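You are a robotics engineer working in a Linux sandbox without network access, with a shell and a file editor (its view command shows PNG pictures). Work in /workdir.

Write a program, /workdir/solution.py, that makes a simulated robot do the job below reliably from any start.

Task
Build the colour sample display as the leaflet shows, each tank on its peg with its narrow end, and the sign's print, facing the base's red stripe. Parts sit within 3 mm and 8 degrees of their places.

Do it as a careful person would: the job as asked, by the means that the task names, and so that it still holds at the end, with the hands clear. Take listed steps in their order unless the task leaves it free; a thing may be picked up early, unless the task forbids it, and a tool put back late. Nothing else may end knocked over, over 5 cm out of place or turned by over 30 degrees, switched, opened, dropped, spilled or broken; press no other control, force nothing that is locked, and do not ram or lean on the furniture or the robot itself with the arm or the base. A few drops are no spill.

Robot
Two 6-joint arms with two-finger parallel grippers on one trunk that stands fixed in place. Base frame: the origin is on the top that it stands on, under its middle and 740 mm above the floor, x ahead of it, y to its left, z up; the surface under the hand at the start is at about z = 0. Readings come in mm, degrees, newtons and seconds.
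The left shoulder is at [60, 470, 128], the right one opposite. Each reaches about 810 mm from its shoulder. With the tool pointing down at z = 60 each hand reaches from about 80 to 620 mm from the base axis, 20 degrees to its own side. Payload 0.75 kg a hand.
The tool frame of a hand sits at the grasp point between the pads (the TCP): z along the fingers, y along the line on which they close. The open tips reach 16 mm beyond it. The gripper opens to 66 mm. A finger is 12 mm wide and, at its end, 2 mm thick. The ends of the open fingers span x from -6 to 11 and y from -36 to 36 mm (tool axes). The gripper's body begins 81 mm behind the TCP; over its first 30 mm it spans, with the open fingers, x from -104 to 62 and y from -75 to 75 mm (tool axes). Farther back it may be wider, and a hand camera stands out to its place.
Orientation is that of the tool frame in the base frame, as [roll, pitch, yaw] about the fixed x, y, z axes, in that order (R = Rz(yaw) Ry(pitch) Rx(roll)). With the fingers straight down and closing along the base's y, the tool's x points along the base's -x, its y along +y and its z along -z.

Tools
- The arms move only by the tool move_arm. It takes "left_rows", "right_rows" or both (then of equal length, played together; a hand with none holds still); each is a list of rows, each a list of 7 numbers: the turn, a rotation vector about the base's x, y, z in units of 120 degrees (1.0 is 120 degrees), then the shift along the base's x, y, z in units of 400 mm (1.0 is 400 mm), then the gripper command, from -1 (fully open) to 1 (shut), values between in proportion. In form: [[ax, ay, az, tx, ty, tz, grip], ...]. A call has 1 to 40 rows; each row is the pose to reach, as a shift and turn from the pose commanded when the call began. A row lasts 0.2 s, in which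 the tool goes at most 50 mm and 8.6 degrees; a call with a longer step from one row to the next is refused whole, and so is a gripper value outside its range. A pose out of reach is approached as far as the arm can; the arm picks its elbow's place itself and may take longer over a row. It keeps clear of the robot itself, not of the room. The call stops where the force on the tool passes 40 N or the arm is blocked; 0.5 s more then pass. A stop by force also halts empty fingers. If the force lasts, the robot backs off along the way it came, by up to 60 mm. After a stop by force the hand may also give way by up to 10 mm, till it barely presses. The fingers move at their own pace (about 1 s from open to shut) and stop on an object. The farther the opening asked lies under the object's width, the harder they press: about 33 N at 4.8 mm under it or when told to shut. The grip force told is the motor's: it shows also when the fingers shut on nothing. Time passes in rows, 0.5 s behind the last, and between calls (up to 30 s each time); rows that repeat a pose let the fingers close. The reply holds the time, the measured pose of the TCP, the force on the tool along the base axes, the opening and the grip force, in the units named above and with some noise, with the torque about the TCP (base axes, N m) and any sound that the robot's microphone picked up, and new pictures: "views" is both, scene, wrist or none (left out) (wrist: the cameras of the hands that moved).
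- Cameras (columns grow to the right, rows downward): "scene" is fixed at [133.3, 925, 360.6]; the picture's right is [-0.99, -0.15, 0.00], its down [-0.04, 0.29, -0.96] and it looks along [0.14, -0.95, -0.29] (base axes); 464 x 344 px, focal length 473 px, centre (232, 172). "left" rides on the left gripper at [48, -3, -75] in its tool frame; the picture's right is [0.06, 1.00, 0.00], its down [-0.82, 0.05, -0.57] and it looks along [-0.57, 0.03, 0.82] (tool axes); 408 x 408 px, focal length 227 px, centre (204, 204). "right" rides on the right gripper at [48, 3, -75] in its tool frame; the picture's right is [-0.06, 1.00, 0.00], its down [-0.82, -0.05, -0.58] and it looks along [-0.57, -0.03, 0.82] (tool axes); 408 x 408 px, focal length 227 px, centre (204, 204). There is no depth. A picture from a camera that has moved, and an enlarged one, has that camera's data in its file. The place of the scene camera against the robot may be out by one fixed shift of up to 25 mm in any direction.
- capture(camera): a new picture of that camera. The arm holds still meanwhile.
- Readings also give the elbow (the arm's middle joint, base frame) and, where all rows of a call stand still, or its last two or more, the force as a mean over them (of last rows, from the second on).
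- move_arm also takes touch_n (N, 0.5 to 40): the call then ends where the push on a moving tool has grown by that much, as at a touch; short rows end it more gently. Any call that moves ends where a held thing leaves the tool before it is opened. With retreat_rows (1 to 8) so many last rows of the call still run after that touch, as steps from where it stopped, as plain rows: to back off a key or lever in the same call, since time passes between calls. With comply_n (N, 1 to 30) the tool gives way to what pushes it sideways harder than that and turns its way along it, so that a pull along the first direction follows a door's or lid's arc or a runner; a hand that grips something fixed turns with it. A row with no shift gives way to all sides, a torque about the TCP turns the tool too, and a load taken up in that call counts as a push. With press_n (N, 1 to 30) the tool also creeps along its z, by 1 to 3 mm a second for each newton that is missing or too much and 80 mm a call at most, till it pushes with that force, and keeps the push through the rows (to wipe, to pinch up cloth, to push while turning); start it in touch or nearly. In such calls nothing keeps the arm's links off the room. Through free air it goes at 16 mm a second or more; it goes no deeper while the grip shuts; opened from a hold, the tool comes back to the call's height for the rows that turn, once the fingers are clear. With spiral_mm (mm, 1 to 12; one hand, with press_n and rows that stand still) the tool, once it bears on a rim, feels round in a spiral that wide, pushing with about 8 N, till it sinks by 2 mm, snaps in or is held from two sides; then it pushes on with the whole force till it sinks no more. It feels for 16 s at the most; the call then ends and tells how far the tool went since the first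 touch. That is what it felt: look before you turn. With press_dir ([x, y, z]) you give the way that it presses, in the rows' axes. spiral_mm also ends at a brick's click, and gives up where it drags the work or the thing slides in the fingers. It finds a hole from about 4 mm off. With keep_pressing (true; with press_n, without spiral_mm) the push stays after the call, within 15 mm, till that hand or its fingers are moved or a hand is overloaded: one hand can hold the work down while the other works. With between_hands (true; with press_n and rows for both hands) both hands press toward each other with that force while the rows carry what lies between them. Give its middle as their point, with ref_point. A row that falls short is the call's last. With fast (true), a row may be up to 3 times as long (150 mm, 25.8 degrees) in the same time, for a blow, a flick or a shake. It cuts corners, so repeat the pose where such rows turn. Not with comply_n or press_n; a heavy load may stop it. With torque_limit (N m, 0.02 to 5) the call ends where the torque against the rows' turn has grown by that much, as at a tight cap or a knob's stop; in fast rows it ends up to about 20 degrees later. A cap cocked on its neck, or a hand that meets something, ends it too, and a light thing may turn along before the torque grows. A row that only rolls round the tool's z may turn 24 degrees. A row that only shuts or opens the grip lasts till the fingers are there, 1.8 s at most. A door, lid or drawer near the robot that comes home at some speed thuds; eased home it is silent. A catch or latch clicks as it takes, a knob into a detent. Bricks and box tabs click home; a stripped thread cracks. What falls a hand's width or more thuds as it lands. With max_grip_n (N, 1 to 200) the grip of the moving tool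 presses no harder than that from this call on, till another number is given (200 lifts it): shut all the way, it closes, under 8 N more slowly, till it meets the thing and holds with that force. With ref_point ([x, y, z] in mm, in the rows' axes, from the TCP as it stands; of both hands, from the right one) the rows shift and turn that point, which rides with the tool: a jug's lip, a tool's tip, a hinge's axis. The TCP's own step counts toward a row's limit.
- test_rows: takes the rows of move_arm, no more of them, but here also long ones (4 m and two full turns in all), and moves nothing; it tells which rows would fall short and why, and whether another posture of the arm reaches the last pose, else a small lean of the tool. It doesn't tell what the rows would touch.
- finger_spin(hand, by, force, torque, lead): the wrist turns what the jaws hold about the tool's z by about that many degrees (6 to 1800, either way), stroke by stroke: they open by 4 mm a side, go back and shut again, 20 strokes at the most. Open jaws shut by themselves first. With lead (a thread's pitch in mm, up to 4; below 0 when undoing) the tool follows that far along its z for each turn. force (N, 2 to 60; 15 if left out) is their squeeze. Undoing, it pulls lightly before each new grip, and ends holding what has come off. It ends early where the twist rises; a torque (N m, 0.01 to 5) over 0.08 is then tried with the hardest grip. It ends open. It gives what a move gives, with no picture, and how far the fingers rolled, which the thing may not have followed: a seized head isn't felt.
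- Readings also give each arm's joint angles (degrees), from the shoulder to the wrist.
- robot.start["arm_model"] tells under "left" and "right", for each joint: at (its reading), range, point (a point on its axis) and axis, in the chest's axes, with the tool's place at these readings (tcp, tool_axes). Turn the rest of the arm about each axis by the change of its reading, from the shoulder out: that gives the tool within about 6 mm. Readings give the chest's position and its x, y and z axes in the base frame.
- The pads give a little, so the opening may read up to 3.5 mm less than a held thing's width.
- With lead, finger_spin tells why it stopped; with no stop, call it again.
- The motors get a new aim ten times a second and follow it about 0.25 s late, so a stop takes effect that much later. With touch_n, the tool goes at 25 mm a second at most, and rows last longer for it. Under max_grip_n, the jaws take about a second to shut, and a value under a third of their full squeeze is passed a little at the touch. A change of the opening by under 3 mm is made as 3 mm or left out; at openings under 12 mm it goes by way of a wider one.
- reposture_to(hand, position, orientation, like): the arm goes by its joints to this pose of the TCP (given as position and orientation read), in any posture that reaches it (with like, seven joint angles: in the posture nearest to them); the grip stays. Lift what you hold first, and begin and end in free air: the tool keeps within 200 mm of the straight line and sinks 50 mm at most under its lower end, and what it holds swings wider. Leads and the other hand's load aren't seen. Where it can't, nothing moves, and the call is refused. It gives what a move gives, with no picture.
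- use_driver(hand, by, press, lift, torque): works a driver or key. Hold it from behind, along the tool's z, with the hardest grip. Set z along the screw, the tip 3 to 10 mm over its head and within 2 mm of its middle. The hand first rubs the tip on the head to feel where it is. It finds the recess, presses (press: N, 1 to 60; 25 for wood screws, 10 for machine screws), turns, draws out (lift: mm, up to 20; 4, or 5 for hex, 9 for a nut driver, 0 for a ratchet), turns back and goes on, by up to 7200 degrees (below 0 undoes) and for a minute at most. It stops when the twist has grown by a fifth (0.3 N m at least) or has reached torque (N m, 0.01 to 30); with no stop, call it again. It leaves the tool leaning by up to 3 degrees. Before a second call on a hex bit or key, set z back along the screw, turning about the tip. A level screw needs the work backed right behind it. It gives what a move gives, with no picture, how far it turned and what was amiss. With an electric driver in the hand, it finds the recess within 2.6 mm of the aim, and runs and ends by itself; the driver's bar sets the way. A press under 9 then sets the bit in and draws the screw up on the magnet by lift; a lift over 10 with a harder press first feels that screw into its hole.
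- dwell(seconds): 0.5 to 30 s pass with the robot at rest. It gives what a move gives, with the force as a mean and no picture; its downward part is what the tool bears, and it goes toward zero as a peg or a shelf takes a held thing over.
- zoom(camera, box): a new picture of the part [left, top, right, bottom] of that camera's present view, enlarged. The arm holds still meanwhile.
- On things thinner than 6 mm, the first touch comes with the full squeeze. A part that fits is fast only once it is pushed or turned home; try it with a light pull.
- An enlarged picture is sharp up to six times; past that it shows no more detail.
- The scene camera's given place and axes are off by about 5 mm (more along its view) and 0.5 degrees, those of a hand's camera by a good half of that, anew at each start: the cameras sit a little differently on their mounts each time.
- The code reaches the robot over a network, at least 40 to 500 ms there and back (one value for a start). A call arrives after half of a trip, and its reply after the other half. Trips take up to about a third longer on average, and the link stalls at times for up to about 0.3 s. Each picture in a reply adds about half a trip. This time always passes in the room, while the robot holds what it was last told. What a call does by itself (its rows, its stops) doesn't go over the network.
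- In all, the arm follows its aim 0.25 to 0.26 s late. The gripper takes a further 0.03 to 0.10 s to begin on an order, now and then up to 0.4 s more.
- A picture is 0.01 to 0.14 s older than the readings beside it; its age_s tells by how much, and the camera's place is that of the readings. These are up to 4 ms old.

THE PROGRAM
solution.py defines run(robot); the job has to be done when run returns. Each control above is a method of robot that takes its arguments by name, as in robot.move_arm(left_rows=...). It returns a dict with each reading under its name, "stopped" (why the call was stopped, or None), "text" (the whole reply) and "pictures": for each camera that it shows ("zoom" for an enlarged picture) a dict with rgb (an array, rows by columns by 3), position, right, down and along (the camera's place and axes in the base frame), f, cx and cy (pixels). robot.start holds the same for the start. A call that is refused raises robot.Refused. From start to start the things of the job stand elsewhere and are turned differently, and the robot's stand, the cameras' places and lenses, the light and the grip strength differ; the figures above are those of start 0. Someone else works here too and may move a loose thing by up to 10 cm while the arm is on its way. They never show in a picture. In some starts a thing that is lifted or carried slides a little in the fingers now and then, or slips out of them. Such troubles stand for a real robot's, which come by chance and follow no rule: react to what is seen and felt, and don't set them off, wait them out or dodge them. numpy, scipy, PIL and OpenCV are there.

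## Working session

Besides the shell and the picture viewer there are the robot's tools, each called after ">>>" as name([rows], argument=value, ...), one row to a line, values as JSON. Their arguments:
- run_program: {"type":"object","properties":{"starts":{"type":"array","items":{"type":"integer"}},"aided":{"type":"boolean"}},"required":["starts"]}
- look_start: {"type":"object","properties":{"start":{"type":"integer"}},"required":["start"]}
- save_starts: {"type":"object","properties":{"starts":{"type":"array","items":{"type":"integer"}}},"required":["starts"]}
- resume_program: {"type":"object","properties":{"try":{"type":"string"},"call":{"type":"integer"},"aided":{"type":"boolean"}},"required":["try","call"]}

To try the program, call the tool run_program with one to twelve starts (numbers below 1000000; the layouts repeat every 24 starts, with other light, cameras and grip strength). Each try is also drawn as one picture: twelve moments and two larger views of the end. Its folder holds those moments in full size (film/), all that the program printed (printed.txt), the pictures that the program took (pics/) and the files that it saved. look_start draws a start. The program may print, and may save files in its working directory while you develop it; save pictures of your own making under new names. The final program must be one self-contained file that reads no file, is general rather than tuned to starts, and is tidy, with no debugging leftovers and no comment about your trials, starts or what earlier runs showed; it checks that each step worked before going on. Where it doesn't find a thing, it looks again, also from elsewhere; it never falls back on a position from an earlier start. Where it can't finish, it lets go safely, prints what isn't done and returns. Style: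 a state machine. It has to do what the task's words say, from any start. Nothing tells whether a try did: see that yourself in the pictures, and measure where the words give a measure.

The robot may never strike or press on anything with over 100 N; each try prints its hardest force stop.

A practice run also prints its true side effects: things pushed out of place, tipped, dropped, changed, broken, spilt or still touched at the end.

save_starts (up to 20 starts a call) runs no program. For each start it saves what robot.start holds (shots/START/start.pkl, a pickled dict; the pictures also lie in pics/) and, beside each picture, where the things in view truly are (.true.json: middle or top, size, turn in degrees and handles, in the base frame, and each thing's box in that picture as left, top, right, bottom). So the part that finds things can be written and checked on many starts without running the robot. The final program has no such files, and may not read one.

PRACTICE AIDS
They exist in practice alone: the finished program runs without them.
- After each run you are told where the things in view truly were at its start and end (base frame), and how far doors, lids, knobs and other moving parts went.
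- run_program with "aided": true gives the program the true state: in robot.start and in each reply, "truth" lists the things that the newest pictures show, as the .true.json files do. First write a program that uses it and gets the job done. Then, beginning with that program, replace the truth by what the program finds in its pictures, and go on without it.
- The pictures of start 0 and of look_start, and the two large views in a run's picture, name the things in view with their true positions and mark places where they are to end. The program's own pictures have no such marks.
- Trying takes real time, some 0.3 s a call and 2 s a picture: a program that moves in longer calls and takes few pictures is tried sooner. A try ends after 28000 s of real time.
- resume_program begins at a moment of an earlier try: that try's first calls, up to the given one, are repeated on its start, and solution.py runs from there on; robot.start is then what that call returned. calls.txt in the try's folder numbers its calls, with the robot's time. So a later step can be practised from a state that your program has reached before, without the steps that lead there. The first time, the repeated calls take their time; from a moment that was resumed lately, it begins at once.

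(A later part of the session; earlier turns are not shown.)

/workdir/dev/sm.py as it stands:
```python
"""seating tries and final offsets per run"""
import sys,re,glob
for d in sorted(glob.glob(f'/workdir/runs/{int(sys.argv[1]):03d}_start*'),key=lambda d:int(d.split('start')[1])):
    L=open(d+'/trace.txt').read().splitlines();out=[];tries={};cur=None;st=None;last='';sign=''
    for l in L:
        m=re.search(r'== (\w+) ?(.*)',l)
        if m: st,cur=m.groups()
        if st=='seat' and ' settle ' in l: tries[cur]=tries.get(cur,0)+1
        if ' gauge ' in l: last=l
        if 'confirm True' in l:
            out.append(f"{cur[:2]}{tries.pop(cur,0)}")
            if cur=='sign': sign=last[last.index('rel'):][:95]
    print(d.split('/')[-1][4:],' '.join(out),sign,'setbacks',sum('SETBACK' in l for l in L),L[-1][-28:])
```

View /workdir/tmp/v6.png

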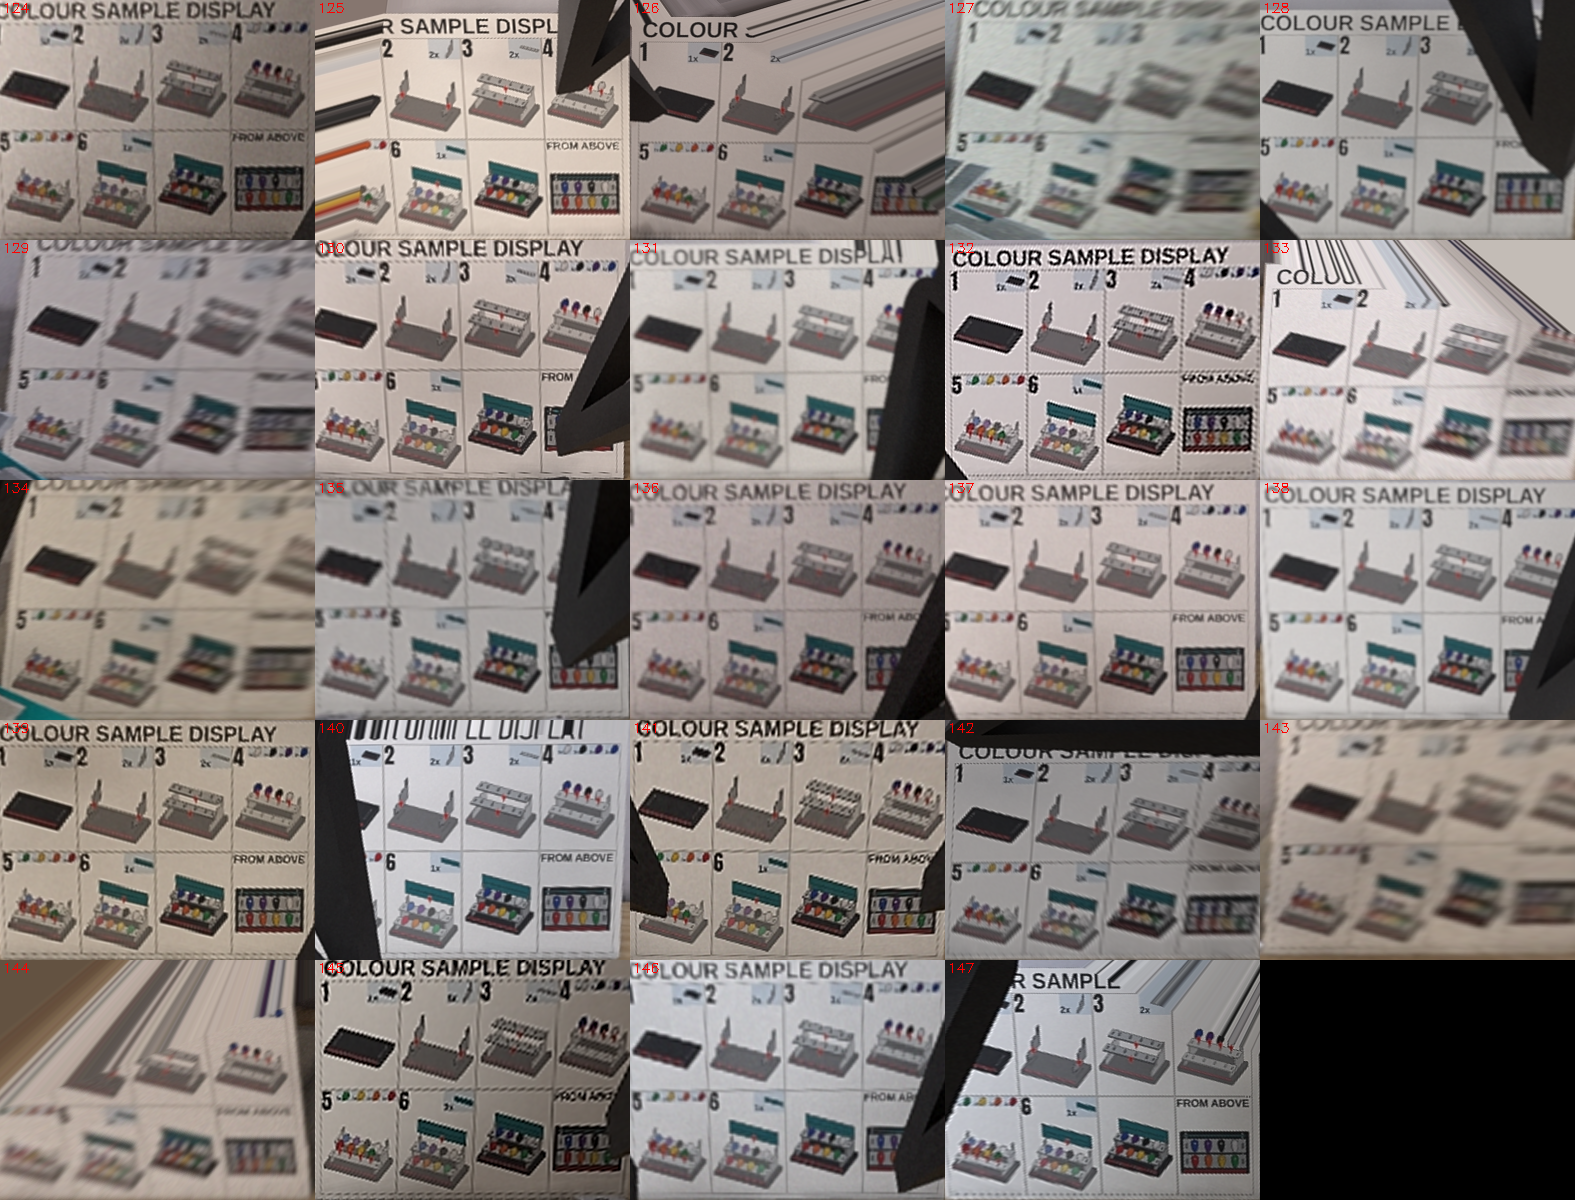

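>>> run_program(starts=[148,149,150,151,152,153,154,155,156,157,158,159])

```text
start 148: the program ran to its end; ended at 969 s after 608 calls; force stops 0; side effects: none; picture: runs/025_start148/film.png
truly, at the start (base frame, mm): black display base middle [298.0, -23.0, 10.0], turned -83.0 degrees; stepped side panel middle [329.0, 344.0, 64.0], turned -87.0 degrees; stepped side panel middle [327.0, 389.0, 64.0], turned -87.0 degrees; pegged shelf middle [412.0, 225.0, 23.0], turned 4.0 degrees; pegged shelf middle [391.0, -226.0, 23.0], turned 2.0 degrees; red sample tank middle [509.0, -420.0, 13.0], turned -90.0 degrees; orange sample tank middle [436.0, -331.0, 13.0], turned -73.0 degrees; yellow sample tank middle [301.0, -491.0, 13.0], turned -167.0 degrees; green sample tank middle [275.0, -311.0, 13.0], turned -57.0 degrees; blue sample tank middle [353.0, -393.0, 13.0], turned -22.0 degrees; purple sample tank middle [565.0, -361.0, 13.0], turned -84.0 degrees; black sample tank middle [197.0, -402.0, 13.0], turned -11.0 degrees; white sample tank middle [468.0, -113.0, 13.0], turned -130.0 degrees; teal header sign middle [322.0, 299.0, 40.0], turned 3.0 degrees; shelf rest middle [367.0, 228.0, 8.0], turned -12.0 degrees; shelf rest middle [391.0, -226.0, 8.0], turned 2.0 degrees
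truly, at the end (base frame, mm): black display base middle [298.0, -22.0, 10.0], turned -83.0 degrees; stepped side panel middle [294.0, 92.0, 66.0], turned -83.0 degrees; stepped side panel middle [320.0, -135.0, 66.0], turned -83.0 degrees; pegged shelf middle [263.0, -26.0, 57.0], turned -83.0 degrees; pegged shelf middle [326.0, -19.0, 95.0], turned -83.0 degrees; red sample tank middle [253.0, 54.0, 69.0], turned -84.0 degrees; orange sample tank middle [259.0, 0.0, 69.0], turned -83.0 degrees; yellow sample tank middle [266.0, -53.0, 69.0], turned -83.0 degrees; green sample tank middle [272.0, -107.0, 69.0], turned -84.0 degrees; blue sample tank middle [317.0, 62.0, 107.0], turned -83.0 degrees; purple sample tank middle [324.0, 8.0, 107.0], turned -83.0 degrees; black sample tank middle [330.0, -45.0, 107.0], turned -83.0 degrees; white sample tank middle [336.0, -99.0, 107.0], turned -83.0 degrees; teal header sign middle [368.0, -14.0, 132.0], turned -83.0 degrees; teal vinyl stripe middle [402.0, 486.0, 70.0], turned -180.0 degrees; short black film piece middle [380.0, 562.0, 70.0], turned -180.0 degrees

start 149: the program ran to its end; ended at 984 s after 657 calls; force stops 0; side effects: none; picture: runs/025_start149/film.png
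truly, at the start (base frame, mm): black display base middle [304.0, 12.0, 10.0], turned 178.0 degrees; stepped side panel middle [461.0, 352.0, 64.0], turned -102.0 degrees; stepped side panel middle [471.0, 396.0, 64.0], turned -102.0 degrees; pegged shelf middle [377.0, 170.0, 23.0], turned 2.0 degrees; pegged shelf middle [247.0, -176.0, 7.0], turned -163.0 degrees; red sample tank middle [499.0, -142.0, 13.0], turned 159.0 degrees; orange sample tank middle [438.0, -378.0, 13.0], turned -66.0 degrees; yellow sample tank middle [582.0, -478.0, 13.0], turned 27.0 degrees; green sample tank middle [529.0, -393.0, 13.0], turned 63.0 degrees; blue sample tank middle [448.0, -285.0, 13.0], turned 85.0 degrees; purple sample tank middle [572.0, -284.0, 13.0], turned -118.0 degrees; black sample tank middle [198.0, -412.0, 13.0], turned 35.0 degrees; white sample tank middle [231.0, -327.0, 13.0], turned -124.0 degrees; teal header sign middle [443.0, 310.0, 40.0], turned -12.0 degrees; shelf rest middle [377.0, 170.0, 8.0], turned 2.0 degrees; shelf rest middle [376.0, -214.0, 8.0], turned -3.0 degrees
truly, at the end (base frame, mm): black display base middle [304.0, 12.0, 10.0], turned 178.0 degrees; stepped side panel middle [418.0, -1.0, 66.0], turned 178.0 degrees; stepped side panel middle [190.0, 7.0, 66.0], turned 178.0 degrees; pegged shelf middle [303.0, -15.0, 95.0], turned 178.0 degrees; pegged shelf middle [305.0, 49.0, 57.0], turned -2.0 degrees; red sample tank middle [386.0, 46.0, 69.0], turned 178.0 degrees; orange sample tank middle [332.0, 48.0, 69.0], turned 178.0 degrees; yellow sample tank middle [278.0, 50.0, 69.0], turned 178.0 degrees; green sample tank middle [224.0, 52.0, 69.0], turned 178.0 degrees; blue sample tank middle [385.0, -18.0, 107.0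], turned 179.0 degrees; purple sample tank middle [330.0, -16.0, 107.0], turned 177.0 degrees; black sample tank middle [277.0, -14.0, 107.0], turned 179.0 degrees; white sample tank middle [223.0, -13.0, 107.0], turned 177.0 degrees; teal header sign middle [302.0, -58.0, 132.0], turned 178.0 degrees; teal vinyl stripe middle [402.0, 486.0, 70.0], turned -180.0 degrees; slotted rack middle [451.0, 354.0, 9.0], turned -102.0 degrees

start 150: the program ran to its end; ended at 1217 s after 672 calls; force stops 0; side effects: none; picture: runs/025_start150/film.png
truly, at the start (base frame, mm): black display base middle [271.0, 43.0, 10.0], turned 168.0 degrees; stepped side panel middle [341.0, 355.0, 64.0], turned -74.0 degrees; stepped side panel middle [329.0, 398.0, 64.0], turned -74.0 degrees; pegged shelf middle [377.0, 225.0, 23.0], turned -7.0 degrees; pegged shelf middle [277.0, -129.0, 17.0], turned -179.0 degrees; red sample tank middle [359.0, -441.0, 13.0], turned 4.0 degrees; orange sample tank middle [316.0, -305.0, 13.0], turned -180.0 degrees; yellow sample tank middle [664.0, -272.0, 13.0], turned -105.0 degrees; green sample tank middle [216.0, -264.0, 13.0], turned -149.0 degrees; blue sample tank middle [20.0, -305.0, 13.0], turned 22.0 degrees; purple sample tank middle [483.0, -250.0, 13.0], turned -76.0 degrees; black sample tank middle [363.0, -226.0, 13.0], turned -92.0 degrees; white sample tank middle [427.0, -348.0, 13.0], turned 73.0 degrees; teal header sign middle [345.0, 309.0, 40.0], turned 16.0 degrees; shelf rest middle [356.0, -153.0, 8.0], turned 9.0 degrees; shelf rest middle [364.0, 221.0, 8.0], turned 16.0 degrees
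truly, at the end (base frame, mm): black display base middle [271.0, 43.0, 10.0], turned 168.0 degrees; stepped side panel middle [381.0, 12.0, 66.0], turned 168.0 degrees; stepped side panel middle [157.0, 57.0, 66.0], turned 168.0 degrees; pegged shelf middle [279.0, 79.0, 57.0], turned 169.0 degrees; pegged shelf middle [265.0, 16.0, 95.0], turned 168.0 degrees; red sample tank middle [358.0, 62.0, 69.0], turned 171.0 degrees; orange sample tank middle [305.0, 73.0, 69.0], turned 169.0 degrees; yellow sample tank middle [253.0, 84.0, 69.0], turned 169.0 degrees; green sample tank middle [199.0, 95.0, 69.0], turned 168.0 degrees; blue sample tank middle [345.0, -1.0, 107.0], turned 168.0 degrees; purple sample tank middle [292.0, 10.0, 107.0], turned 169.0 degrees; black sample tank middle [239.0, 21.0, 107.0], turned 169.0 degrees; white sample tank middle [186.0, 32.0, 107.0], turned 168.0 degrees; teal header sign middle [257.0, -25.0, 132.0], turned 168.0 degrees; teal vinyl stripe middle [352.0, 536.0, 70.0], turned -180.0 degrees; slotted rack middle [332.0, 353.0, 9.0], turned -74.0 degrees

start 151: the program ran to its end; ended at 1323 s after 668 calls; force stops 0; side effects: none; picture: runs/025_start151/film.png
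truly, at the start (base frame, mm): black display base middle [271.0, 36.0, 10.0], turned -87.0 degrees; stepped side panel middle [442.0, 392.0, 64.0], turned -86.0 degrees; stepped side panel middle [439.0, 437.0, 64.0], turned -86.0 degrees; pegged shelf middle [277.0, 242.0, 23.0], turned 1.0 degrees; pegged shelf middle [192.0, -170.0, 23.0], turned -7.0 degrees; red sample tank middle [376.0, -386.0, 13.0], turned 160.0 degrees; orange sample tank middle [610.0, -208.0, 13.0], turned 12.0 degrees; yellow sample tank middle [514.0, -234.0, 13.0], turned -60.0 degrees; green sample tank middle [140.0, -320.0, 13.0], turned -100.0 degrees; blue sample tank middle [415.0, -8.0, 13.0], turned -97.0 degrees; purple sample tank middle [527.0, -377.0, 13.0], turned 81.0 degrees; black sample tank middle [225.0, -402.0, 13.0], turned 105.0 degrees; white sample tank middle [390.0, -278.0, 13.0], turned -70.0 degrees; teal header sign middle [437.0, 347.0, 40.0], turned 4.0 degrees; shelf rest middle [234.0, -187.0, 8.0], turned -5.0 degrees; shelf rest middle [277.0, 242.0, 8.0], turned 1.0 degrees
truly, at the end (base frame, mm): black display base middle [271.0, 36.0, 10.0], turned -87.0 degrees; stepped side panel middle [273.0, 151.0, 66.0], turned -87.0 degrees; stepped side panel middle [287.0, -77.0, 66.0], turned -87.0 degrees; pegged shelf middle [235.0, 34.0, 57.0], turned 93.0 degrees; pegged shelf middle [300.0, 38.0, 95.0], turned -86.0 degrees; red sample tank middle [230.0, 114.0, 69.0], turned -87.0 degrees; orange sample tank middle [234.0, 61.0, 69.0], turned -90.0 degrees; yellow sample tank middle [237.0, 7.0, 69.0], turned -87.0 degrees; green sample tank middle [240.0, -47.0, 69.0], turned -85.0 degrees; blue sample tank middle [295.0, 119.0, 107.0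], turned -87.0 degrees; purple sample tank middle [298.0, 65.0, 107.0], turned -89.0 degrees; black sample tank middle [302.0, 11.0, 107.0], turned -87.0 degrees; white sample tank middle [305.0, -43.0, 107.0], turned -86.0 degrees; teal header sign middle [341.0, 41.0, 132.0], turned -86.0 degrees; teal vinyl stripe middle [352.0, 536.0, 70.0], turned -180.0 degrees; short black film piece middle [330.0, 612.0, 70.0], turned -180.0 degrees

start 152: the program ran to its end; ended at 1307 s after 763 calls; force stops 0; side effects: none; picture: runs/025_start152/film.png
truly, at the start (base frame, mm): black display base middle [256.0, 36.0, 10.0], turned -149.0 degrees; stepped side panel middle [357.0, 396.0, 64.0], turned -83.0 degrees; stepped side panel middle [351.0, 441.0, 64.0], turned -83.0 degrees; pegged shelf middle [310.0, 213.0, 16.0], turned 178.0 degrees; pegged shelf middle [407.0, -174.0, 23.0], turned 2.0 degrees; red sample tank middle [191.0, -364.0, 13.0], turned 151.0 degrees; orange sample tank middle [626.0, -257.0, 13.0], turned -17.0 degrees; yellow sample tank middle [490.0, -27.0, 13.0], turned -32.0 degrees; green sample tank middle [324.0, -277.0, 13.0], turned 138.0 degrees; blue sample tank middle [113.0, -247.0, 13.0], turned 167.0 degrees; purple sample tank middle [400.0, -341.0, 13.0], turned -117.0 degrees; black sample tank middle [196.0, -450.0, 13.0], turned 162.0 degrees; white sample tank middle [448.0, -434.0, 13.0], turned -75.0 degrees; teal header sign middle [353.0, 350.0, 40.0], turned 7.0 degrees; shelf rest middle [407.0, -174.0, 8.0], turned 2.0 degrees; shelf rest middle [310.0, 255.0, 8.0], turned -2.0 degrees
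truly, at the end (base frame, mm): black display base middle [256.0, 36.0, 10.0], turned -149.0 degrees; stepped side panel middle [358.0, 87.0, 66.0], turned -149.0 degrees; stepped side panel middle [164.0, -31.0, 66.0], turned -149.0 degrees; pegged shelf middle [271.0, 12.0, 95.0], turned 31.0 degrees; pegged shelf middle [238.0, 67.0, 57.0], turned -149.0 degrees; red sample tank middle [307.0, 109.0, 69.0], turned -147.0 degrees; orange sample tank middle [261.0, 81.0, 69.0], turned -149.0 degrees; yellow sample tank middle [215.0, 53.0, 69.0], turned -149.0 degrees; green sample tank middle [169.0, 25.0, 69.0], turned -149.0 degrees; blue sample tank middle [340.0, 54.0, 107.0], turned -148.0 degrees; purple sample tank middle [294.0, 27.0, 107.0], turned -149.0 degrees; black sample tank middle [248.0, -1.0, 107.0], turned -150.0 degrees; white sample tank middle [202.0, -29.0, 107.0], turned -148.0 degrees; teal header sign middle [292.0, -24.0, 132.0], turned -149.0 degrees; teal vinyl stripe middle [402.0, 536.0, 70.0], turned -180.0 degrees; slotted rack middle [347.0, 395.0, 9.0], turned -83.0 degrees

start 153: the program ran to its end; ended at 977 s after 642 calls; force stops 0; side effects: none; picture: runs/025_start153/film.png
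truly, at the start (base frame, mm): black display base middle [273.0, 15.0, 10.0], turned 165.0 degrees; stepped side panel middle [451.0, 401.0, 64.0], turned -98.0 degrees; stepped side panel middle [458.0, 446.0, 64.0], turned -98.0 degrees; pegged shelf middle [428.0, 187.0, 23.0], turned -3.0 degrees; pegged shelf middle [262.0, -172.0, 23.0], turned 4.0 degrees; red sample tank middle [465.0, -376.0, 13.0], turned -110.0 degrees; orange sample tank middle [446.0, -311.0, 13.0], turned -126.0 degrees; yellow sample tank middle [523.0, -264.0, 13.0], turned 153.0 degrees; green sample tank middle [291.0, -423.0, 13.0], turned -10.0 degrees; blue sample tank middle [363.0, -273.0, 13.0], turned -153.0 degrees; purple sample tank middle [619.0, -260.0, 13.0], turned -128.0 degrees; black sample tank middle [96.0, -302.0, 13.0], turned -139.0 degrees; white sample tank middle [486.0, -108.0, 13.0], turned 35.0 degrees; teal header sign middle [436.0, 358.0, 40.0], turned -8.0 degrees; shelf rest middle [385.0, 201.0, 8.0], turned -11.0 degrees; shelf rest middle [352.0, -173.0, 8.0], turned 3.0 degrees
truly, at the end (base frame, mm): black display base middle [273.0, 15.0, 10.0], turned 165.0 degrees; stepped side panel middle [381.0, -22.0, 66.0], turned 165.0 degrees; stepped side panel middle [160.0, 36.0, 66.0], turned 165.0 degrees; pegged shelf middle [282.0, 51.0, 57.0], turned 165.0 degrees; pegged shelf middle [265.0, -12.0, 95.0], turned 165.0 degrees; red sample tank middle [360.0, 30.0, 69.0], turned 164.0 degrees; orange sample tank middle [308.0, 44.0, 69.0], turned 165.0 degrees; yellow sample tank middle [256.0, 58.0, 69.0], turned 164.0 degrees; green sample tank middle [203.0, 71.0, 69.0], turned 164.0 degrees; blue sample tank middle [344.0, -32.0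, 107.0], turned 165.0 degrees; purple sample tank middle [292.0, -18.0, 107.0], turned 164.0 degrees; black sample tank middle [239.0, -4.0, 107.0], turned 166.0 degrees; white sample tank middle [187.0, 9.0, 107.0], turned 167.0 degrees; teal header sign middle [255.0, -53.0, 132.0], turned 165.0 degrees; teal vinyl stripe middle [402.0, 536.0, 70.0], turned -180.0 degrees; short black film piece middle [380.0, 612.0, 70.0], turned -180.0 degrees

start 154: the program ran to its end; ended at 1103 s after 636 calls; force stops 0; side effects: none; picture: runs/025_start154/film.png
truly, at the start (base frame, mm): black display base middle [416.0, -7.0, 10.0], turned -76.0 degrees; stepped side panel middle [388.0, 354.0, 64.0], turned -76.0 degrees; stepped side panel middle [377.0, 397.0, 64.0], turned -76.0 degrees; pegged shelf middle [374.0, 206.0, 23.0], turned -4.0 degrees; pegged shelf middle [373.0, -235.0, 23.0], turned 3.0 degrees; orange sample tank middle [466.0, -338.0, 13.0], turned 179.0 degrees; yellow sample tank middle [543.0, -485.0, 13.0], turned -143.0 degrees; green sample tank middle [190.0, -170.0, 13.0], turned -168.0 degrees; blue sample tank middle [411.0, -409.0, 13.0], turned 27.0 degrees; purple sample tank middle [569.0, -298.0, 13.0], turned 98.0 degrees; black sample tank middle [204.0, -419.0, 13.0], turned 163.0 degrees; teal header sign middle [391.0, 308.0, 40.0], turned 14.0 degrees; shelf rest middle [373.0, -235.0, 8.0], turned 3.0 degrees; sample display leaflet middle [659.0, 9.0, 133.0], turned -93.0 degrees; slotted rack middle [380.0, 351.0, 9.0], turned -76.0 degrees; teal vinyl stripe middle [402.0, 486.0, 70.0], turned -180.0 degrees
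truly, at the end (base frame, mm): black display base middle [416.0, -7.0, 10.0], turned -76.0 degrees; stepped side panel middle [398.0, 106.0, 66.0], turned -77.0 degrees; stepped side panel middle [452.0, -115.0, 66.0], turned -77.0 degrees; pegged shelf middle [444.0, 0.0, 95.0], turned -76.0 degrees; pegged shelf middle [381.0, -14.0, 57.0], turned -77.0 degrees; red sample tank middle [363.0, 65.0, 69.0], turned -77.0 degrees; orange sample tank middle [375.0, 12.0, 69.0], turned -77.0 degrees; yellow sample tank middle [388.0, -40.0, 69.0], turned -75.0 degrees; green sample tank middle [401.0, -93.0, 69.0], turned -77.0 degrees; blue sample tank middle [425.0, 78.0, 107.0], turned -77.0 degrees; purple sample tank middle [438.0, 26.0, 107.0], turned -76.0 degrees; black sample tank middle [450.0, -27.0, 107.0], turned -77.0 degrees; white sample tank middle [463.0, -79.0, 107.0], turned -76.0 degrees; teal header sign middle [484.0, 10.0, 132.0], turned -76.0 degrees; teal vinyl stripe middle [402.0, 486.0, 70.0], turned -180.0 degrees; short black film piece middle [380.0, 562.0, 70.0], turned -180.0 degrees

start 155: the program ran to its end; ended at 954 s after 586 calls; force stops 0; side effects: none; picture: runs/025_start155/film.png
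truly, at the start (base frame, mm): black display base middle [216.0, -5.0, 10.0], turned 105.0 degrees; stepped side panel middle [471.0, 363.0, 64.0], turned -97.0 degrees; stepped side panel middle [476.0, 407.0, 64.0], turned -97.0 degrees; pegged shelf middle [383.0, 233.0, 23.0], turned -1.0 degrees; pegged shelf middle [430.0, -51.0, 7.0], turned -91.0 degrees; red sample tank middle [81.0, -276.0, 13.0], turned 19.0 degrees; orange sample tank middle [227.0, -279.0, 13.0], turned 139.0 degrees; yellow sample tank middle [491.0, -489.0, 13.0], turned -46.0 degrees; green sample tank middle [350.0, -514.0, 13.0], turned 22.0 degrees; blue sample tank middle [547.0, -251.0, 13.0], turned 88.0 degrees; purple sample tank middle [351.0, -370.0, 13.0], turned -85.0 degrees; black sample tank middle [320.0, -297.0, 13.0], turned 108.0 degrees; white sample tank middle [597.0, -354.0, 13.0], turned -137.0 degrees; teal header sign middle [457.0, 319.0, 40.0], turned -7.0 degrees; shelf rest middle [380.0, -220.0, 8.0], turned 0.0 degrees; shelf rest middle [383.0, 233.0, 8.0], turned -1.0 degrees
truly, at the end (base frame, mm): black display base middle [216.0, -5.0, 10.0], turned 105.0 degrees; stepped side panel middle [236.0, -118.0, 66.0], turned 105.0 degrees; stepped side panel middle [179.0, 103.0, 66.0], turned 105.0 degrees; pegged shelf middle [189.0, -12.0, 95.0], turned -75.0 degrees; pegged shelf middle [251.0, 4.0, 57.0], turned 105.0 degrees; red sample tank middle [272.0, -74.0, 69.0], turned 105.0 degrees; orange sample tank middle [258.0, -22.0, 69.0], turned 104.0 degrees; yellow sample tank middle [245.0, 30.0, 69.0], turned 105.0 degrees; green sample tank middle [231.0, 83.0, 69.0], turned 105.0 degrees; blue sample tank middle [210.0, -91.0,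 107.0], turned 105.0 degrees; purple sample tank middle [197.0, -39.0, 107.0], turned 105.0 degrees; black sample tank middle [183.0, 13.0, 107.0], turned 105.0 degrees; white sample tank middle [169.0, 66.0, 107.0], turned 103.0 degrees; teal header sign middle [148.0, -20.0, 132.0], turned 105.0 degrees; teal vinyl stripe middle [402.0, 486.0, 70.0], turned -180.0 degrees; short black film piece middle [380.0, 562.0, 70.0], turned -180.0 degrees

start 156: the program ran to its end; ended at 1220 s after 697 calls; force stops 0; side effects: none; picture: runs/025_start156/film.png
truly, at the start (base frame, mm): black display base middle [253.0, -3.0, 10.0], turned 94.0 degrees; stepped side panel middle [326.0, 377.0, 64.0], turned -88.0 degrees; stepped side panel middle [325.0, 422.0, 64.0], turned -88.0 degrees; pegged shelf middle [296.0, 239.0, 23.0], turned -8.0 degrees; pegged shelf middle [462.0, -238.0, 22.0], turned 120.0 degrees; red sample tank middle [390.0, -475.0, 13.0], turned -151.0 degrees; orange sample tank middle [432.0, -46.0, 13.0], turned 16.0 degrees; yellow sample tank middle [672.0, -299.0, 13.0], turned 9.0 degrees; green sample tank middle [591.0, -431.0, 13.0], turned 143.0 degrees; blue sample tank middle [321.0, -353.0, 13.0], turned -54.0 degrees; purple sample tank middle [217.0, -309.0, 13.0], turned 148.0 degrees; black sample tank middle [208.0, -386.0, 13.0], turned -93.0 degrees; white sample tank middle [94.0, -112.0, 13.0], turned -75.0 degrees; teal header sign middle [319.0, 332.0, 40.0], turned 2.0 degrees; shelf rest middle [371.0, -223.0, 8.0], turned 3.0 degrees; sample display leaflet middle [669.0, -10.0, 133.0], turned -89.0 degrees
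truly, at the end (base frame, mm): black display base middle [253.0, -3.0, 10.0], turned 94.0 degrees; stepped side panel middle [252.0, -117.0, 66.0], turned 94.0 degrees; stepped side panel middle [236.0, 110.0, 66.0], turned 94.0 degrees; pegged shelf middle [289.0, 0.0, 57.0], turned -86.0 degrees; pegged shelf middle [225.0, -5.0, 95.0], turned -86.0 degrees; red sample tank middle [295.0, -81.0, 69.0], turned 95.0 degrees; orange sample tank middle [291.0, -28.0, 69.0], turned 95.0 degrees; yellow sample tank middle [287.0, 26.0, 69.0], turned 93.0 degrees; green sample tank middle [283.0, 80.0, 69.0], turned 95.0 degrees; blue sample tank middle [231.0, -85.0, 107.0], turned 94.0 degrees; purple sample tank middle [227.0, -31.0, 107.0], turned 94.0 degrees; black sample tank middle [224.0, 22.0, 107.0], turned 94.0 degrees; white sample tank middle [220.0, 76.0, 107.0], turned 95.0 degrees; teal header sign middle [183.0, -8.0, 132.0], turned 94.0 degrees; teal vinyl stripe middle [402.0, 486.0, 70.0], turned -180.0 degrees; short black film piece middle [380.0, 562.0, 70.0], turned -180.0 degrees

start 157: the program ran to its end; ended at 981 s after 605 calls; force stops 0; side effects: none; picture: runs/025_start157/film.png
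truly, at the start (base frame, mm): black display base middle [279.0, 34.0, 10.0], turned -23.0 degrees; stepped side panel middle [349.0, 407.0, 64.0], turned -75.0 degrees; stepped side panel middle [338.0, 450.0, 64.0], turned -75.0 degrees; pegged shelf middle [237.0, 245.0, 23.0], turned 3.0 degrees; pegged shelf middle [334.0, -204.0, 23.0], turned 1.0 degrees; red sample tank middle [142.0, -209.0, 13.0], turned -99.0 degrees; orange sample tank middle [419.0, -272.0, 13.0], turned 76.0 degrees; yellow sample tank middle [516.0, -437.0, 13.0], turned 89.0 degrees; blue sample tank middle [388.0, -367.0, 13.0], turned -87.0 degrees; purple sample tank middle [224.0, -395.0, 13.0], turned 171.0 degrees; black sample tank middle [254.0, -305.0, 13.0], turned 124.0 degrees; white sample tank middle [527.0, -237.0, 13.0], turned -143.0 degrees; teal header sign middle [352.0, 361.0, 40.0], turned 15.0 degrees; sample display leaflet middle [591.0, 71.0, 133.0], turned -93.0 degrees; shelf rest middle [334.0, -204.0, 8.0], turned 1.0 degrees; shelf rest middle [237.0, 245.0, 8.0], turned 3.0 degrees
truly, at the end (base frame, mm): black display base middle [280.0, 34.0, 10.0], turned -23.0 degrees; stepped side panel middle [178.0, 87.0, 66.0], turned -23.0 degrees; stepped side panel middle [388.0, -2.0, 66.0], turned -23.0 degrees; pegged shelf middle [266.0, 1.0, 57.0], turned -23.0 degrees; pegged shelf middle [291.0, 60.0, 95.0], turned -23.0 degrees; red sample tank middle [192.0, 33.0, 69.0], turned -24.0 degrees; orange sample tank middle [241.0, 12.0, 69.0], turned -24.0 degrees; yellow sample tank middle [290.0, -9.0, 69.0], turned -23.0 degrees; green sample tank middle [341.0, -30.0, 69.0], turned -22.0 degrees; blue sample tank middle [216.0, 92.0, 107.0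], turned -23.0 degrees; purple sample tank middle [266.0, 71.0, 107.0], turned -22.0 degrees; black sample tank middle [316.0, 50.0, 107.0], turned -22.0 degrees; white sample tank middle [365.0, 29.0, 107.0], turned -23.0 degrees; teal header sign middle [306.0, 99.0, 132.0], turned -23.0 degrees; teal vinyl stripe middle [352.0, 536.0, 70.0], turned -180.0 degrees; slotted rack middle [341.0, 404.0, 9.0], turned -75.0 degrees

start 158: the program ran to its end; ended at 1156 s after 646 calls; force stops 0; side effects: none; picture: runs/025_start158/film.png
truly, at the start (base frame, mm): black display base middle [359.0, 4.0, 10.0], turned -22.0 degrees; stepped side panel middle [485.0, 358.0, 64.0], turned -83.0 degrees; stepped side panel middle [479.0, 402.0, 64.0], turned -83.0 degrees; pegged shelf middle [288.0, 211.0, 21.0], turned -3.0 degrees; pegged shelf middle [352.0, -224.0, 23.0], turned 0.0 degrees; red sample tank middle [216.0, -505.0, 13.0], turned 29.0 degrees; orange sample tank middle [406.0, -461.0, 13.0], turned 151.0 degrees; yellow sample tank middle [594.0, -407.0, 13.0], turned 107.0 degrees; green sample tank middle [218.0, -329.0, 13.0], turned -23.0 degrees; blue sample tank middle [656.0, -288.0, 13.0], turned 167.0 degrees; purple sample tank middle [504.0, -371.0, 13.0], turned 51.0 degrees; black sample tank middle [341.0, -341.0, 13.0], turned -147.0 degrees; white sample tank middle [554.0, -297.0, 13.0], turned 128.0 degrees; teal header sign middle [481.0, 312.0, 40.0], turned 7.0 degrees; shelf rest middle [397.0, 221.0, 8.0], turned -1.0 degrees; sample display leaflet middle [655.0, 17.0, 133.0], turned -91.0 degrees
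truly, at the end (base frame, mm): black display base middle [360.0, 4.0, 10.0], turned -21.0 degrees; stepped side panel middle [257.0, 55.0, 66.0], turned -21.0 degrees; stepped side panel middle [470.0, -29.0, 66.0], turned -21.0 degrees; pegged shelf middle [348.0, -29.0, 57.0], turned -22.0 degrees; pegged shelf middle [371.0, 31.0, 95.0], turned 159.0 degrees; red sample tank middle [272.0, 1.0, 69.0], turned -23.0 degrees; orange sample tank middle [323.0, -19.0, 69.0], turned -21.0 degrees; yellow sample tank middle [373.0, -39.0, 69.0], turned -22.0 degrees; green sample tank middle [423.0, -59.0, 69.0], turned -21.0 degrees; blue sample tank middle [296.0, 60.0, 107.0], turned -21.0 degrees; purple sample tank middle [346.0, 41.0, 107.0], turned -21.0 degrees; black sample tank middle [397.0, 21.0, 107.0], turned -21.0 degrees; white sample tank middle [447.0, 2.0, 107.0], turned -22.0 degrees; teal header sign middle [386.0, 70.0, 132.0], turned -21.0 degrees; teal vinyl stripe middle [402.0, 486.0, 70.0], turned -180.0 degrees; short black film piece middle [380.0, 562.0, 70.0], turned -180.0 degrees

start 159: the program ran to its end; ended at 1146 s after 727 calls; force stops 0; side effects: none; picture: runs/025_start159/film.png
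truly, at the start (base frame, mm): black display base middle [271.0, -20.0, 10.0], turned 63.0 degrees; stepped side panel middle [355.0, 338.0, 64.0], turned -102.0 degrees; stepped side panel middle [364.0, 382.0, 64.0], turned -102.0 degrees; pegged shelf middle [396.0, 195.0, 23.0], turned 3.0 degrees; pegged shelf middle [283.0, -234.0, 22.0], turned -1.0 degrees; red sample tank middle [374.0, -366.0, 13.0], turned -7.0 degrees; orange sample tank middle [632.0, -227.0, 13.0], turned -49.0 degrees; yellow sample tank middle [261.0, -524.0, 13.0], turned -96.0 degrees; green sample tank middle [363.0, -507.0, 13.0], turned 117.0 degrees; blue sample tank middle [230.0, -334.0, 13.0], turned 69.0 degrees; purple sample tank middle [594.0, -331.0, 13.0], turned 139.0 degrees; black sample tank middle [289.0, -400.0, 13.0], turned 113.0 degrees; white sample tank middle [470.0, -58.0, 13.0], turned -163.0 degrees; teal header sign middle [336.0, 296.0, 40.0], turned -12.0 degrees; shelf rest middle [380.0, -220.0, 8.0], turned 0.0 degrees; sample display leaflet middle [651.0, 58.0, 133.0], turned -93.0 degrees
truly, at the end (base frame, mm): black display base middle [272.0, -20.0, 10.0], turned 63.0 degrees; stepped side panel middle [212.0, -118.0, 66.0], turned 63.0 degrees; stepped side panel middle [316.0, 85.0, 66.0], turned 63.0 degrees; pegged shelf middle [304.0, -37.0, 57.0], turned -117.0 degrees; pegged shelf middle [247.0, -8.0, 95.0], turned 63.0 degrees; red sample tank middle [267.0, -109.0, 69.0], turned 63.0 degrees; orange sample tank middle [292.0, -61.0, 69.0], turned 64.0 degrees; yellow sample tank middle [317.0, -13.0, 69.0], turned 63.0 degrees; green sample tank middle [341.0, 35.0, 69.0], turned 65.0 degrees; blue sample tank middle [211.0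, -81.0, 107.0], turned 63.0 degrees; purple sample tank middle [235.0, -33.0, 107.0], turned 64.0 degrees; black sample tank middle [259.0, 15.0, 107.0], turned 63.0 degrees; white sample tank middle [284.0, 63.0, 107.0], turned 64.0 degrees; teal header sign middle [209.0, 12.0, 132.0], turned 63.0 degrees; teal vinyl stripe middle [402.0, 486.0, 70.0], turned -180.0 degrees; short black film piece middle [380.0, 562.0, 70.0], turned -180.0 degrees
```

```bash
cd /workdir; ls; wc -l src/*.py; cd dev; python3 sm.py 25; grep "in hand\|SETBACK" ../runs/025_start*/trace.txt | head -60
```

```text
dev
pics
runs
shots
solution.py
src
start0
tmp
   124 src/a_geom.py
   215 src/b_shapes.py
   282 src/c_fit.py
   343 src/d_arm.py
   185 src/e_find.py
   206 src/f_cell.py
    71 src/g_calibrate.py
   289 src/h_scout.py
   261 src/i_plan.py
   139 src/j_gauge.py
   185 src/k_hands.py
   169 src/l_builder.py
  2469 total
start148 si1 si1 sh1 sh1 bl1 pu1 bl1 wh1 re1 or1 ye1 gr1 si2 rel [ 0.4  0.   0.1 -0.1  0.2 -0. ] true  1.1s setbacks 1 [608 969s] END 13 cpu 197
start149 si1 si1 sh1 sh1 bl1 pu1 bl1 wh1 re1 or1 ye1 gr1 si4 rel [ 0.2  0.  -0.   0.3  0.2 -0. ] true  1.7s setbacks 0 [657 984s] END 13 cpu 172
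start150 si1 si1 sh1 sh1 bl1 pu1 bl1 wh1 re1 or1 ye1 gr1 si3 rel [-0.   0.1  0.  -0.2 -0.7 -0.1] true  0.8s setbacks 1 [672 1217s] END 13 cpu 190
start151 si1 si1 sh1 sh1 bl1 pu1 bl1 wh1 re1 or1 ye1 gr1 si5 rel [ 0.   0.  -0.  -0.4  0.2 -0. ] true  0.8s setbacks 1 [668 1323s] END 13 cpu 186
start152 si1 si1 sh1 sh1 bl1 pu1 bl1 wh1 re1 or1 ye1 gr1 si2 rel [0.4 0.1 0.  0.4 0.2 0. ] true  1.0s setbacks 1 [763 1307s] END 13 cpu 268
start153 si1 si1 sh1 sh1 bl1 pu1 bl1 wh1 re1 or1 ye1 gr1 si3 rel [-0.1  0.3 -0.  -0.8  0.1 -0.1] true  0.9s setbacks 1 [642 977s] END 13 cpu 177
start154 si1 si1 sh1 sh1 bl1 pu1 bl1 wh1 re1 or1 ye1 gr1 si2 rel [ 0.4 -0.   0.1 -0.2  0.4  0.1] true  1.1s setbacks 1 [636 1103s] END 13 cpu 261
start155 si1 si1 sh1 sh1 bl1 pu1 bl1 wh1 re1 or1 ye1 gr1 si3 rel [ 0.4 -0.  -0.   0.1  0.   0.1] true  1.1s setbacks 0 [586 954s] END 13 cpu 175
start156 si1 si1 sh1 sh1 bl1 pu1 bl1 wh1 re1 or1 ye1 gr1 si2 rel [ 0.3  0.1 -0.  -0.4  0.2  0. ] true  1.1s setbacks 1 [697 1220s] END 13 cpu 222
start157 si1 si1 sh1 sh1 bl1 pu1 bl1 wh1 re1 or1 ye1 gr1 si3 rel [-0.7  0.1 -0.1 -0.3 -0.3  0.2] true  0.7s setbacks 0 [605 980s] END 13 cpu 166
start158 si1 si1 sh1 sh1 bl1 pu1 bl1 wh1 re1 or1 ye1 gr1 si2 rel [0.6 0.  0.  0.  0.5 0.2] true  1.1s setbacks 0 [646 1155s] END 13 cpu 177
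start159 si1 si1 sh1 sh1 bl1 pu1 bl1 wh1 re1 or1 ye1 gr1 si7 rel [ 0.5 -0.1  0.   0.1  0.9  0.2] true  0.9s setbacks 1 [727 1146s] END 13 cpu 216
../runs/025_start148/trace.txt:[125 246s]   in hand True [(0.85, array([-0.1, -0.2, -0.2, -1. ,  0.8,  0.9]))]
../runs/025_start148/trace.txt:[128 252s]   in hand True [(0.91, array([ 0.5,  1. ,  0.6, -0.6, -0.4,  0.6]))]
../runs/025_start148/trace.txt:[294 481s] !!! SETBACK the part is not where it was openings [66.0, 44.9]
../runs/025_start148/trace.txt:[346 571s]   in hand True [(0.93, array([ 0.6, -0.8, -1.5,  0.3,  0.6, -0.4]))]
../runs/025_start149/trace.txt:[317 512s]   in hand True [(0.94, array([-0. , -0.5,  1. ,  0. ,  0.2, -0.4]))]
../runs/025_start149/trace.txt:[403 630s]   in hand True [(0.88, array([ 0.2,  0.7,  1.1, -0.5,  0.2, -0.9]))]
../runs/025_start149/trace.txt:[577 892s]   in hand True [(0.94, array([ 0.7,  0.6, -0.6,  0.1,  0.2, -0.5]))]
../runs/025_start149/trace.txt:[580 897s]   in hand True [(0.82, array([ 0.7,  0.5,  0.4,  0.6, -0.8, -0.7]))]
../runs/025_start150/trace.txt:[232 472s]   in hand True [(0.84, array([ 0.1,  0.9,  0.6, -0.3,  0.1, -0.5]))]
../runs/025_start150/trace.txt:[391 729s]   in hand True [(0.9, array([-0.2,  0.1, -0.2,  0.1,  0.3, -0.9]))]
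../runs/025_start150/trace.txt:[446 818s] !!! SETBACK the part has shifted too far for this hold openings [44.8, 27.8]
../runs/025_start150/trace.txt:[450 827s]   in hand True [(0.74, array([-3.7, -3.7,  0.2,  0.5, -0.2, -2.8]))]
../runs/025_start150/trace.txt:[475 873s]   in hand True [(0.81, array([ 1.4, -1.5,  0.9, -0.2, -0.1, -1. ]))]
../runs/025_start150/trace.txt:[534 985s]   in hand True [(0.93, array([ 1.2, -0.6,  0.3, -0.1, -0.3, -1. ]))]
../runs/025_start151/trace.txt:[271 582s]   in hand True [(0.75, array([-1.8,  1. , -1.5,  0.1, -0.9, -1.9]))]
../runs/025_start151/trace.txt:[387 799s]   in hand True [(0.77, array([-2.2,  2.9,  0.7,  0.9, -0.5, -3.2]))]
../runs/025_start151/trace.txt:[445 908s] !!! SETBACK the part has left the fingers openings [44.9, 24.8]
../runs/025_start152/trace.txt:[234 422s] !!! SETBACK the part is not where it was openings [66.1, 44.1]
../runs/025_start152/trace.txt:[255 464s]   in hand True [(0.88, array([ 0.4,  0.6, -2.3, -2.2,  2.5, -1.3]))]
../runs/025_start152/trace.txt:[343 614s]   in hand True [(0.85, array([-0.5, -0.4, -0.4,  0.3,  1.4, -0.5]))]
../runs/025_start152/trace.txt:[429 764s]   in hand True [(0.84, array([ 0.2, -3.6, -1. ,  1.5,  0.2, -0.2]))]
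../runs/025_start152/trace.txt:[458 811s]   in hand True [(0.86, array([ 5.7,  1.1,  0.4, -0.2, -0.3, -1.6]))]
../runs/025_start152/trace.txt:[522 910s]   in hand True [(0.82, array([-2.1, -1.2, -1.8,  2.1, -4.8,  3.4]))]
../runs/025_start152/trace.txt:[550 958s]   in hand True [(0.82, array([-1.9, -2. , -0.2,  1. , -0.9,  1.2]))]
../runs/025_start152/trace.txt:[614 1062s]   in hand True [(0.78, array([-1.2, -0.4, -0.6,  0.5, -1.1,  0.8]))]
../runs/025_start152/trace.txt:[707 1226s]   in hand True [(0.95, array([ 0.6,  0.6,  0.3,  0.3,  1.5, -0.9]))]
../runs/025_start152/trace.txt:[710 1232s]   in hand True [(0.97, array([ 0.1,  0.2,  0.3,  0.5, -1.5, -2.2]))]
../runs/025_start153/trace.txt:[266 449s]   in hand True [(0.89, array([ 0.6,  0.1,  1.1, -0.4,  0.1, -0.9]))]
../runs/025_start153/trace.txt:[318 520s]   in hand True [(0.85, array([ 1.2,  1.1,  0.6, -0.1, -0.8, -0.1]))]
../runs/025_start153/trace.txt:[511 778s] !!! SETBACK the fingers did not shut on the part openings [65.9, 0.0]
../runs/025_start153/trace.txt:[534 830s]   in hand True [(0.73, array([-0.2,  2. ,  0.8, -0.7,  0.9, -0.3]))]
../runs/025_start154/trace.txt:[129 263s]   in hand True [(0.79, array([-1.6,  1.5, -1.1, -2.4, -3.5, -0.3]))]
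../runs/025_start154/trace.txt:[132 269s]   in hand True [(0.82, array([-0.1, -1.8,  1. ,  4.3,  0.1, -0.9]))]
../runs/025_start154/trace.txt:[249 447s] !!! SETBACK the part is not where it was openings [66.0, 43.9]
../runs/025_start154/trace.txt:[271 484s]   in hand True [(0.76, array([-0.4,  1.2, -1.8,  0.6,  0.1, -0.6]))]
../runs/025_start154/trace.txt:[331 594s]   in hand True [(0.8, array([ 0.5,  0.5, -0.2, -0. ,  0.5,  0.7]))]
../runs/025_start155/trace.txt:[81 213s]   in hand True [(0.91, array([-0.8, -0.2, -0.2,  0.4, -3.1, -0.8]))]
../runs/025_start155/trace.txt:[84 219s]   in hand True [(0.92, array([ 0.5,  0. ,  0.1, -0.4,  1.8, -1.3]))]
../runs/025_start155/trace.txt:[361 636s]   in hand True [(0.82, array([ 2.1,  2.6,  1.2, -0.2,  0.3, -0. ]))]
../runs/025_start156/trace.txt:[79 210s]   in hand True [(0.88, array([-0.3, -0. , -0.1, -1.3,  0.1, -0.4]))]
../runs/025_start156/trace.txt:[82 216s]   in hand True [(0.89, array([ 0.4, -0.1, -0. ,  0.6,  1.3,  0. ]))]
../runs/025_start156/trace.txt:[358 649s]   in hand True [(0.85, array([ 0.9, -0.1,  1.8, -0.4,  0.2,  0.6]))]
../runs/025_start156/trace.txt:[382 690s]   in hand True [(0.89, array([ 1.5,  0.7, -1.6, -0.3,  1. ,  1.2]))]
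../runs/025_start156/trace.txt:[405 722s]   in hand True [(0.88, array([ 1.3,  0.9,  0. , -0.1,  0.3,  2.3]))]
../runs/025_start156/trace.txt:[485 843s] !!! SETBACK the fingers did not shut on the part openings [44.8, 0.0]
../runs/025_start156/trace.txt:[540 958s]   in hand True [(0.86, array([ 1.6, -3.5, -0.7,  2.6,  0.8,  2.6]))]
../runs/025_start156/trace.txt:[601 1067s]   in hand True [(0.94, array([ 0.6,  0.4,  0.1, -0.2, -0.2,  2.7]))]
../runs/025_start157/trace.txt:[200 381s]   in hand True [(0.89, array([ 0.1, -1.8, -0.1, -0.6,  1. ,  0.5]))]
../runs/025_start157/trace.txt:[202 386s]   in hand True [(0.86, array([-0.2,  0.4,  0.3, -0.3, -0.3, -0. ]))]
../runs/025_start157/trace.txt:[313 553s]   in hand True [(0.94, array([ 0.5, -0.3,  1.8,  0.4,  0.4, -0.5]))]
../runs/025_start157/trace.txt:[462 778s]   in hand True [(0.85, array([ 0.5, -2.1, -0.4,  0.2,  0.1, -1.2]))]
../runs/025_start158/trace.txt:[123 287s]   in hand True [(0.76, array([ 0.6,  0.9, -0.7,  1.3,  1.1, -1.8]))]
../runs/025_start158/trace.txt:[127 295s]   in hand True [(0.93, array([ 0. , -0.2, -0.3, -0.4, -0.3,  2.2]))]
../runs/025_start158/trace.txt:[216 456s]   in hand True [(0.89, array([ 0.1,  0.1, -0.1,  0.2,  0.4, -0.7]))]
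../runs/025_start158/trace.txt:[298 599s]   in hand True [(0.86, array([ 0.4,  0.6,  1. , -0.5, -0.3, -1.4]))]
../runs/025_start158/trace.txt:[425 804s]   in hand True [(0.75, array([-0.4, -0.1,  0.1, -0.7,  0.1,  0.3]))]
../runs/025_start159/trace.txt:[78 204s]   in hand True [(0.78, array([ 3. ,  2.8,  0.4,  1.5,  2.3, -4.1]))]
../runs/025_start159/trace.txt:[81 210s]   in hand True [(0.81, array([-0.4,  0.1,  0.1, -0.5,  0.7, -1.5]))]
../runs/025_start159/trace.txt:[368 655s]   in hand True [(0.82, array([ 0.3,  0.4,  2.2, -0.5,  0.8, -0.4]))]
../runs/025_start159/trace.txt:[522 882s]   in hand True [(0.73, array([ 3. ,  0.4,  0.2,  0.4,  0.9, -1.9]))]
```

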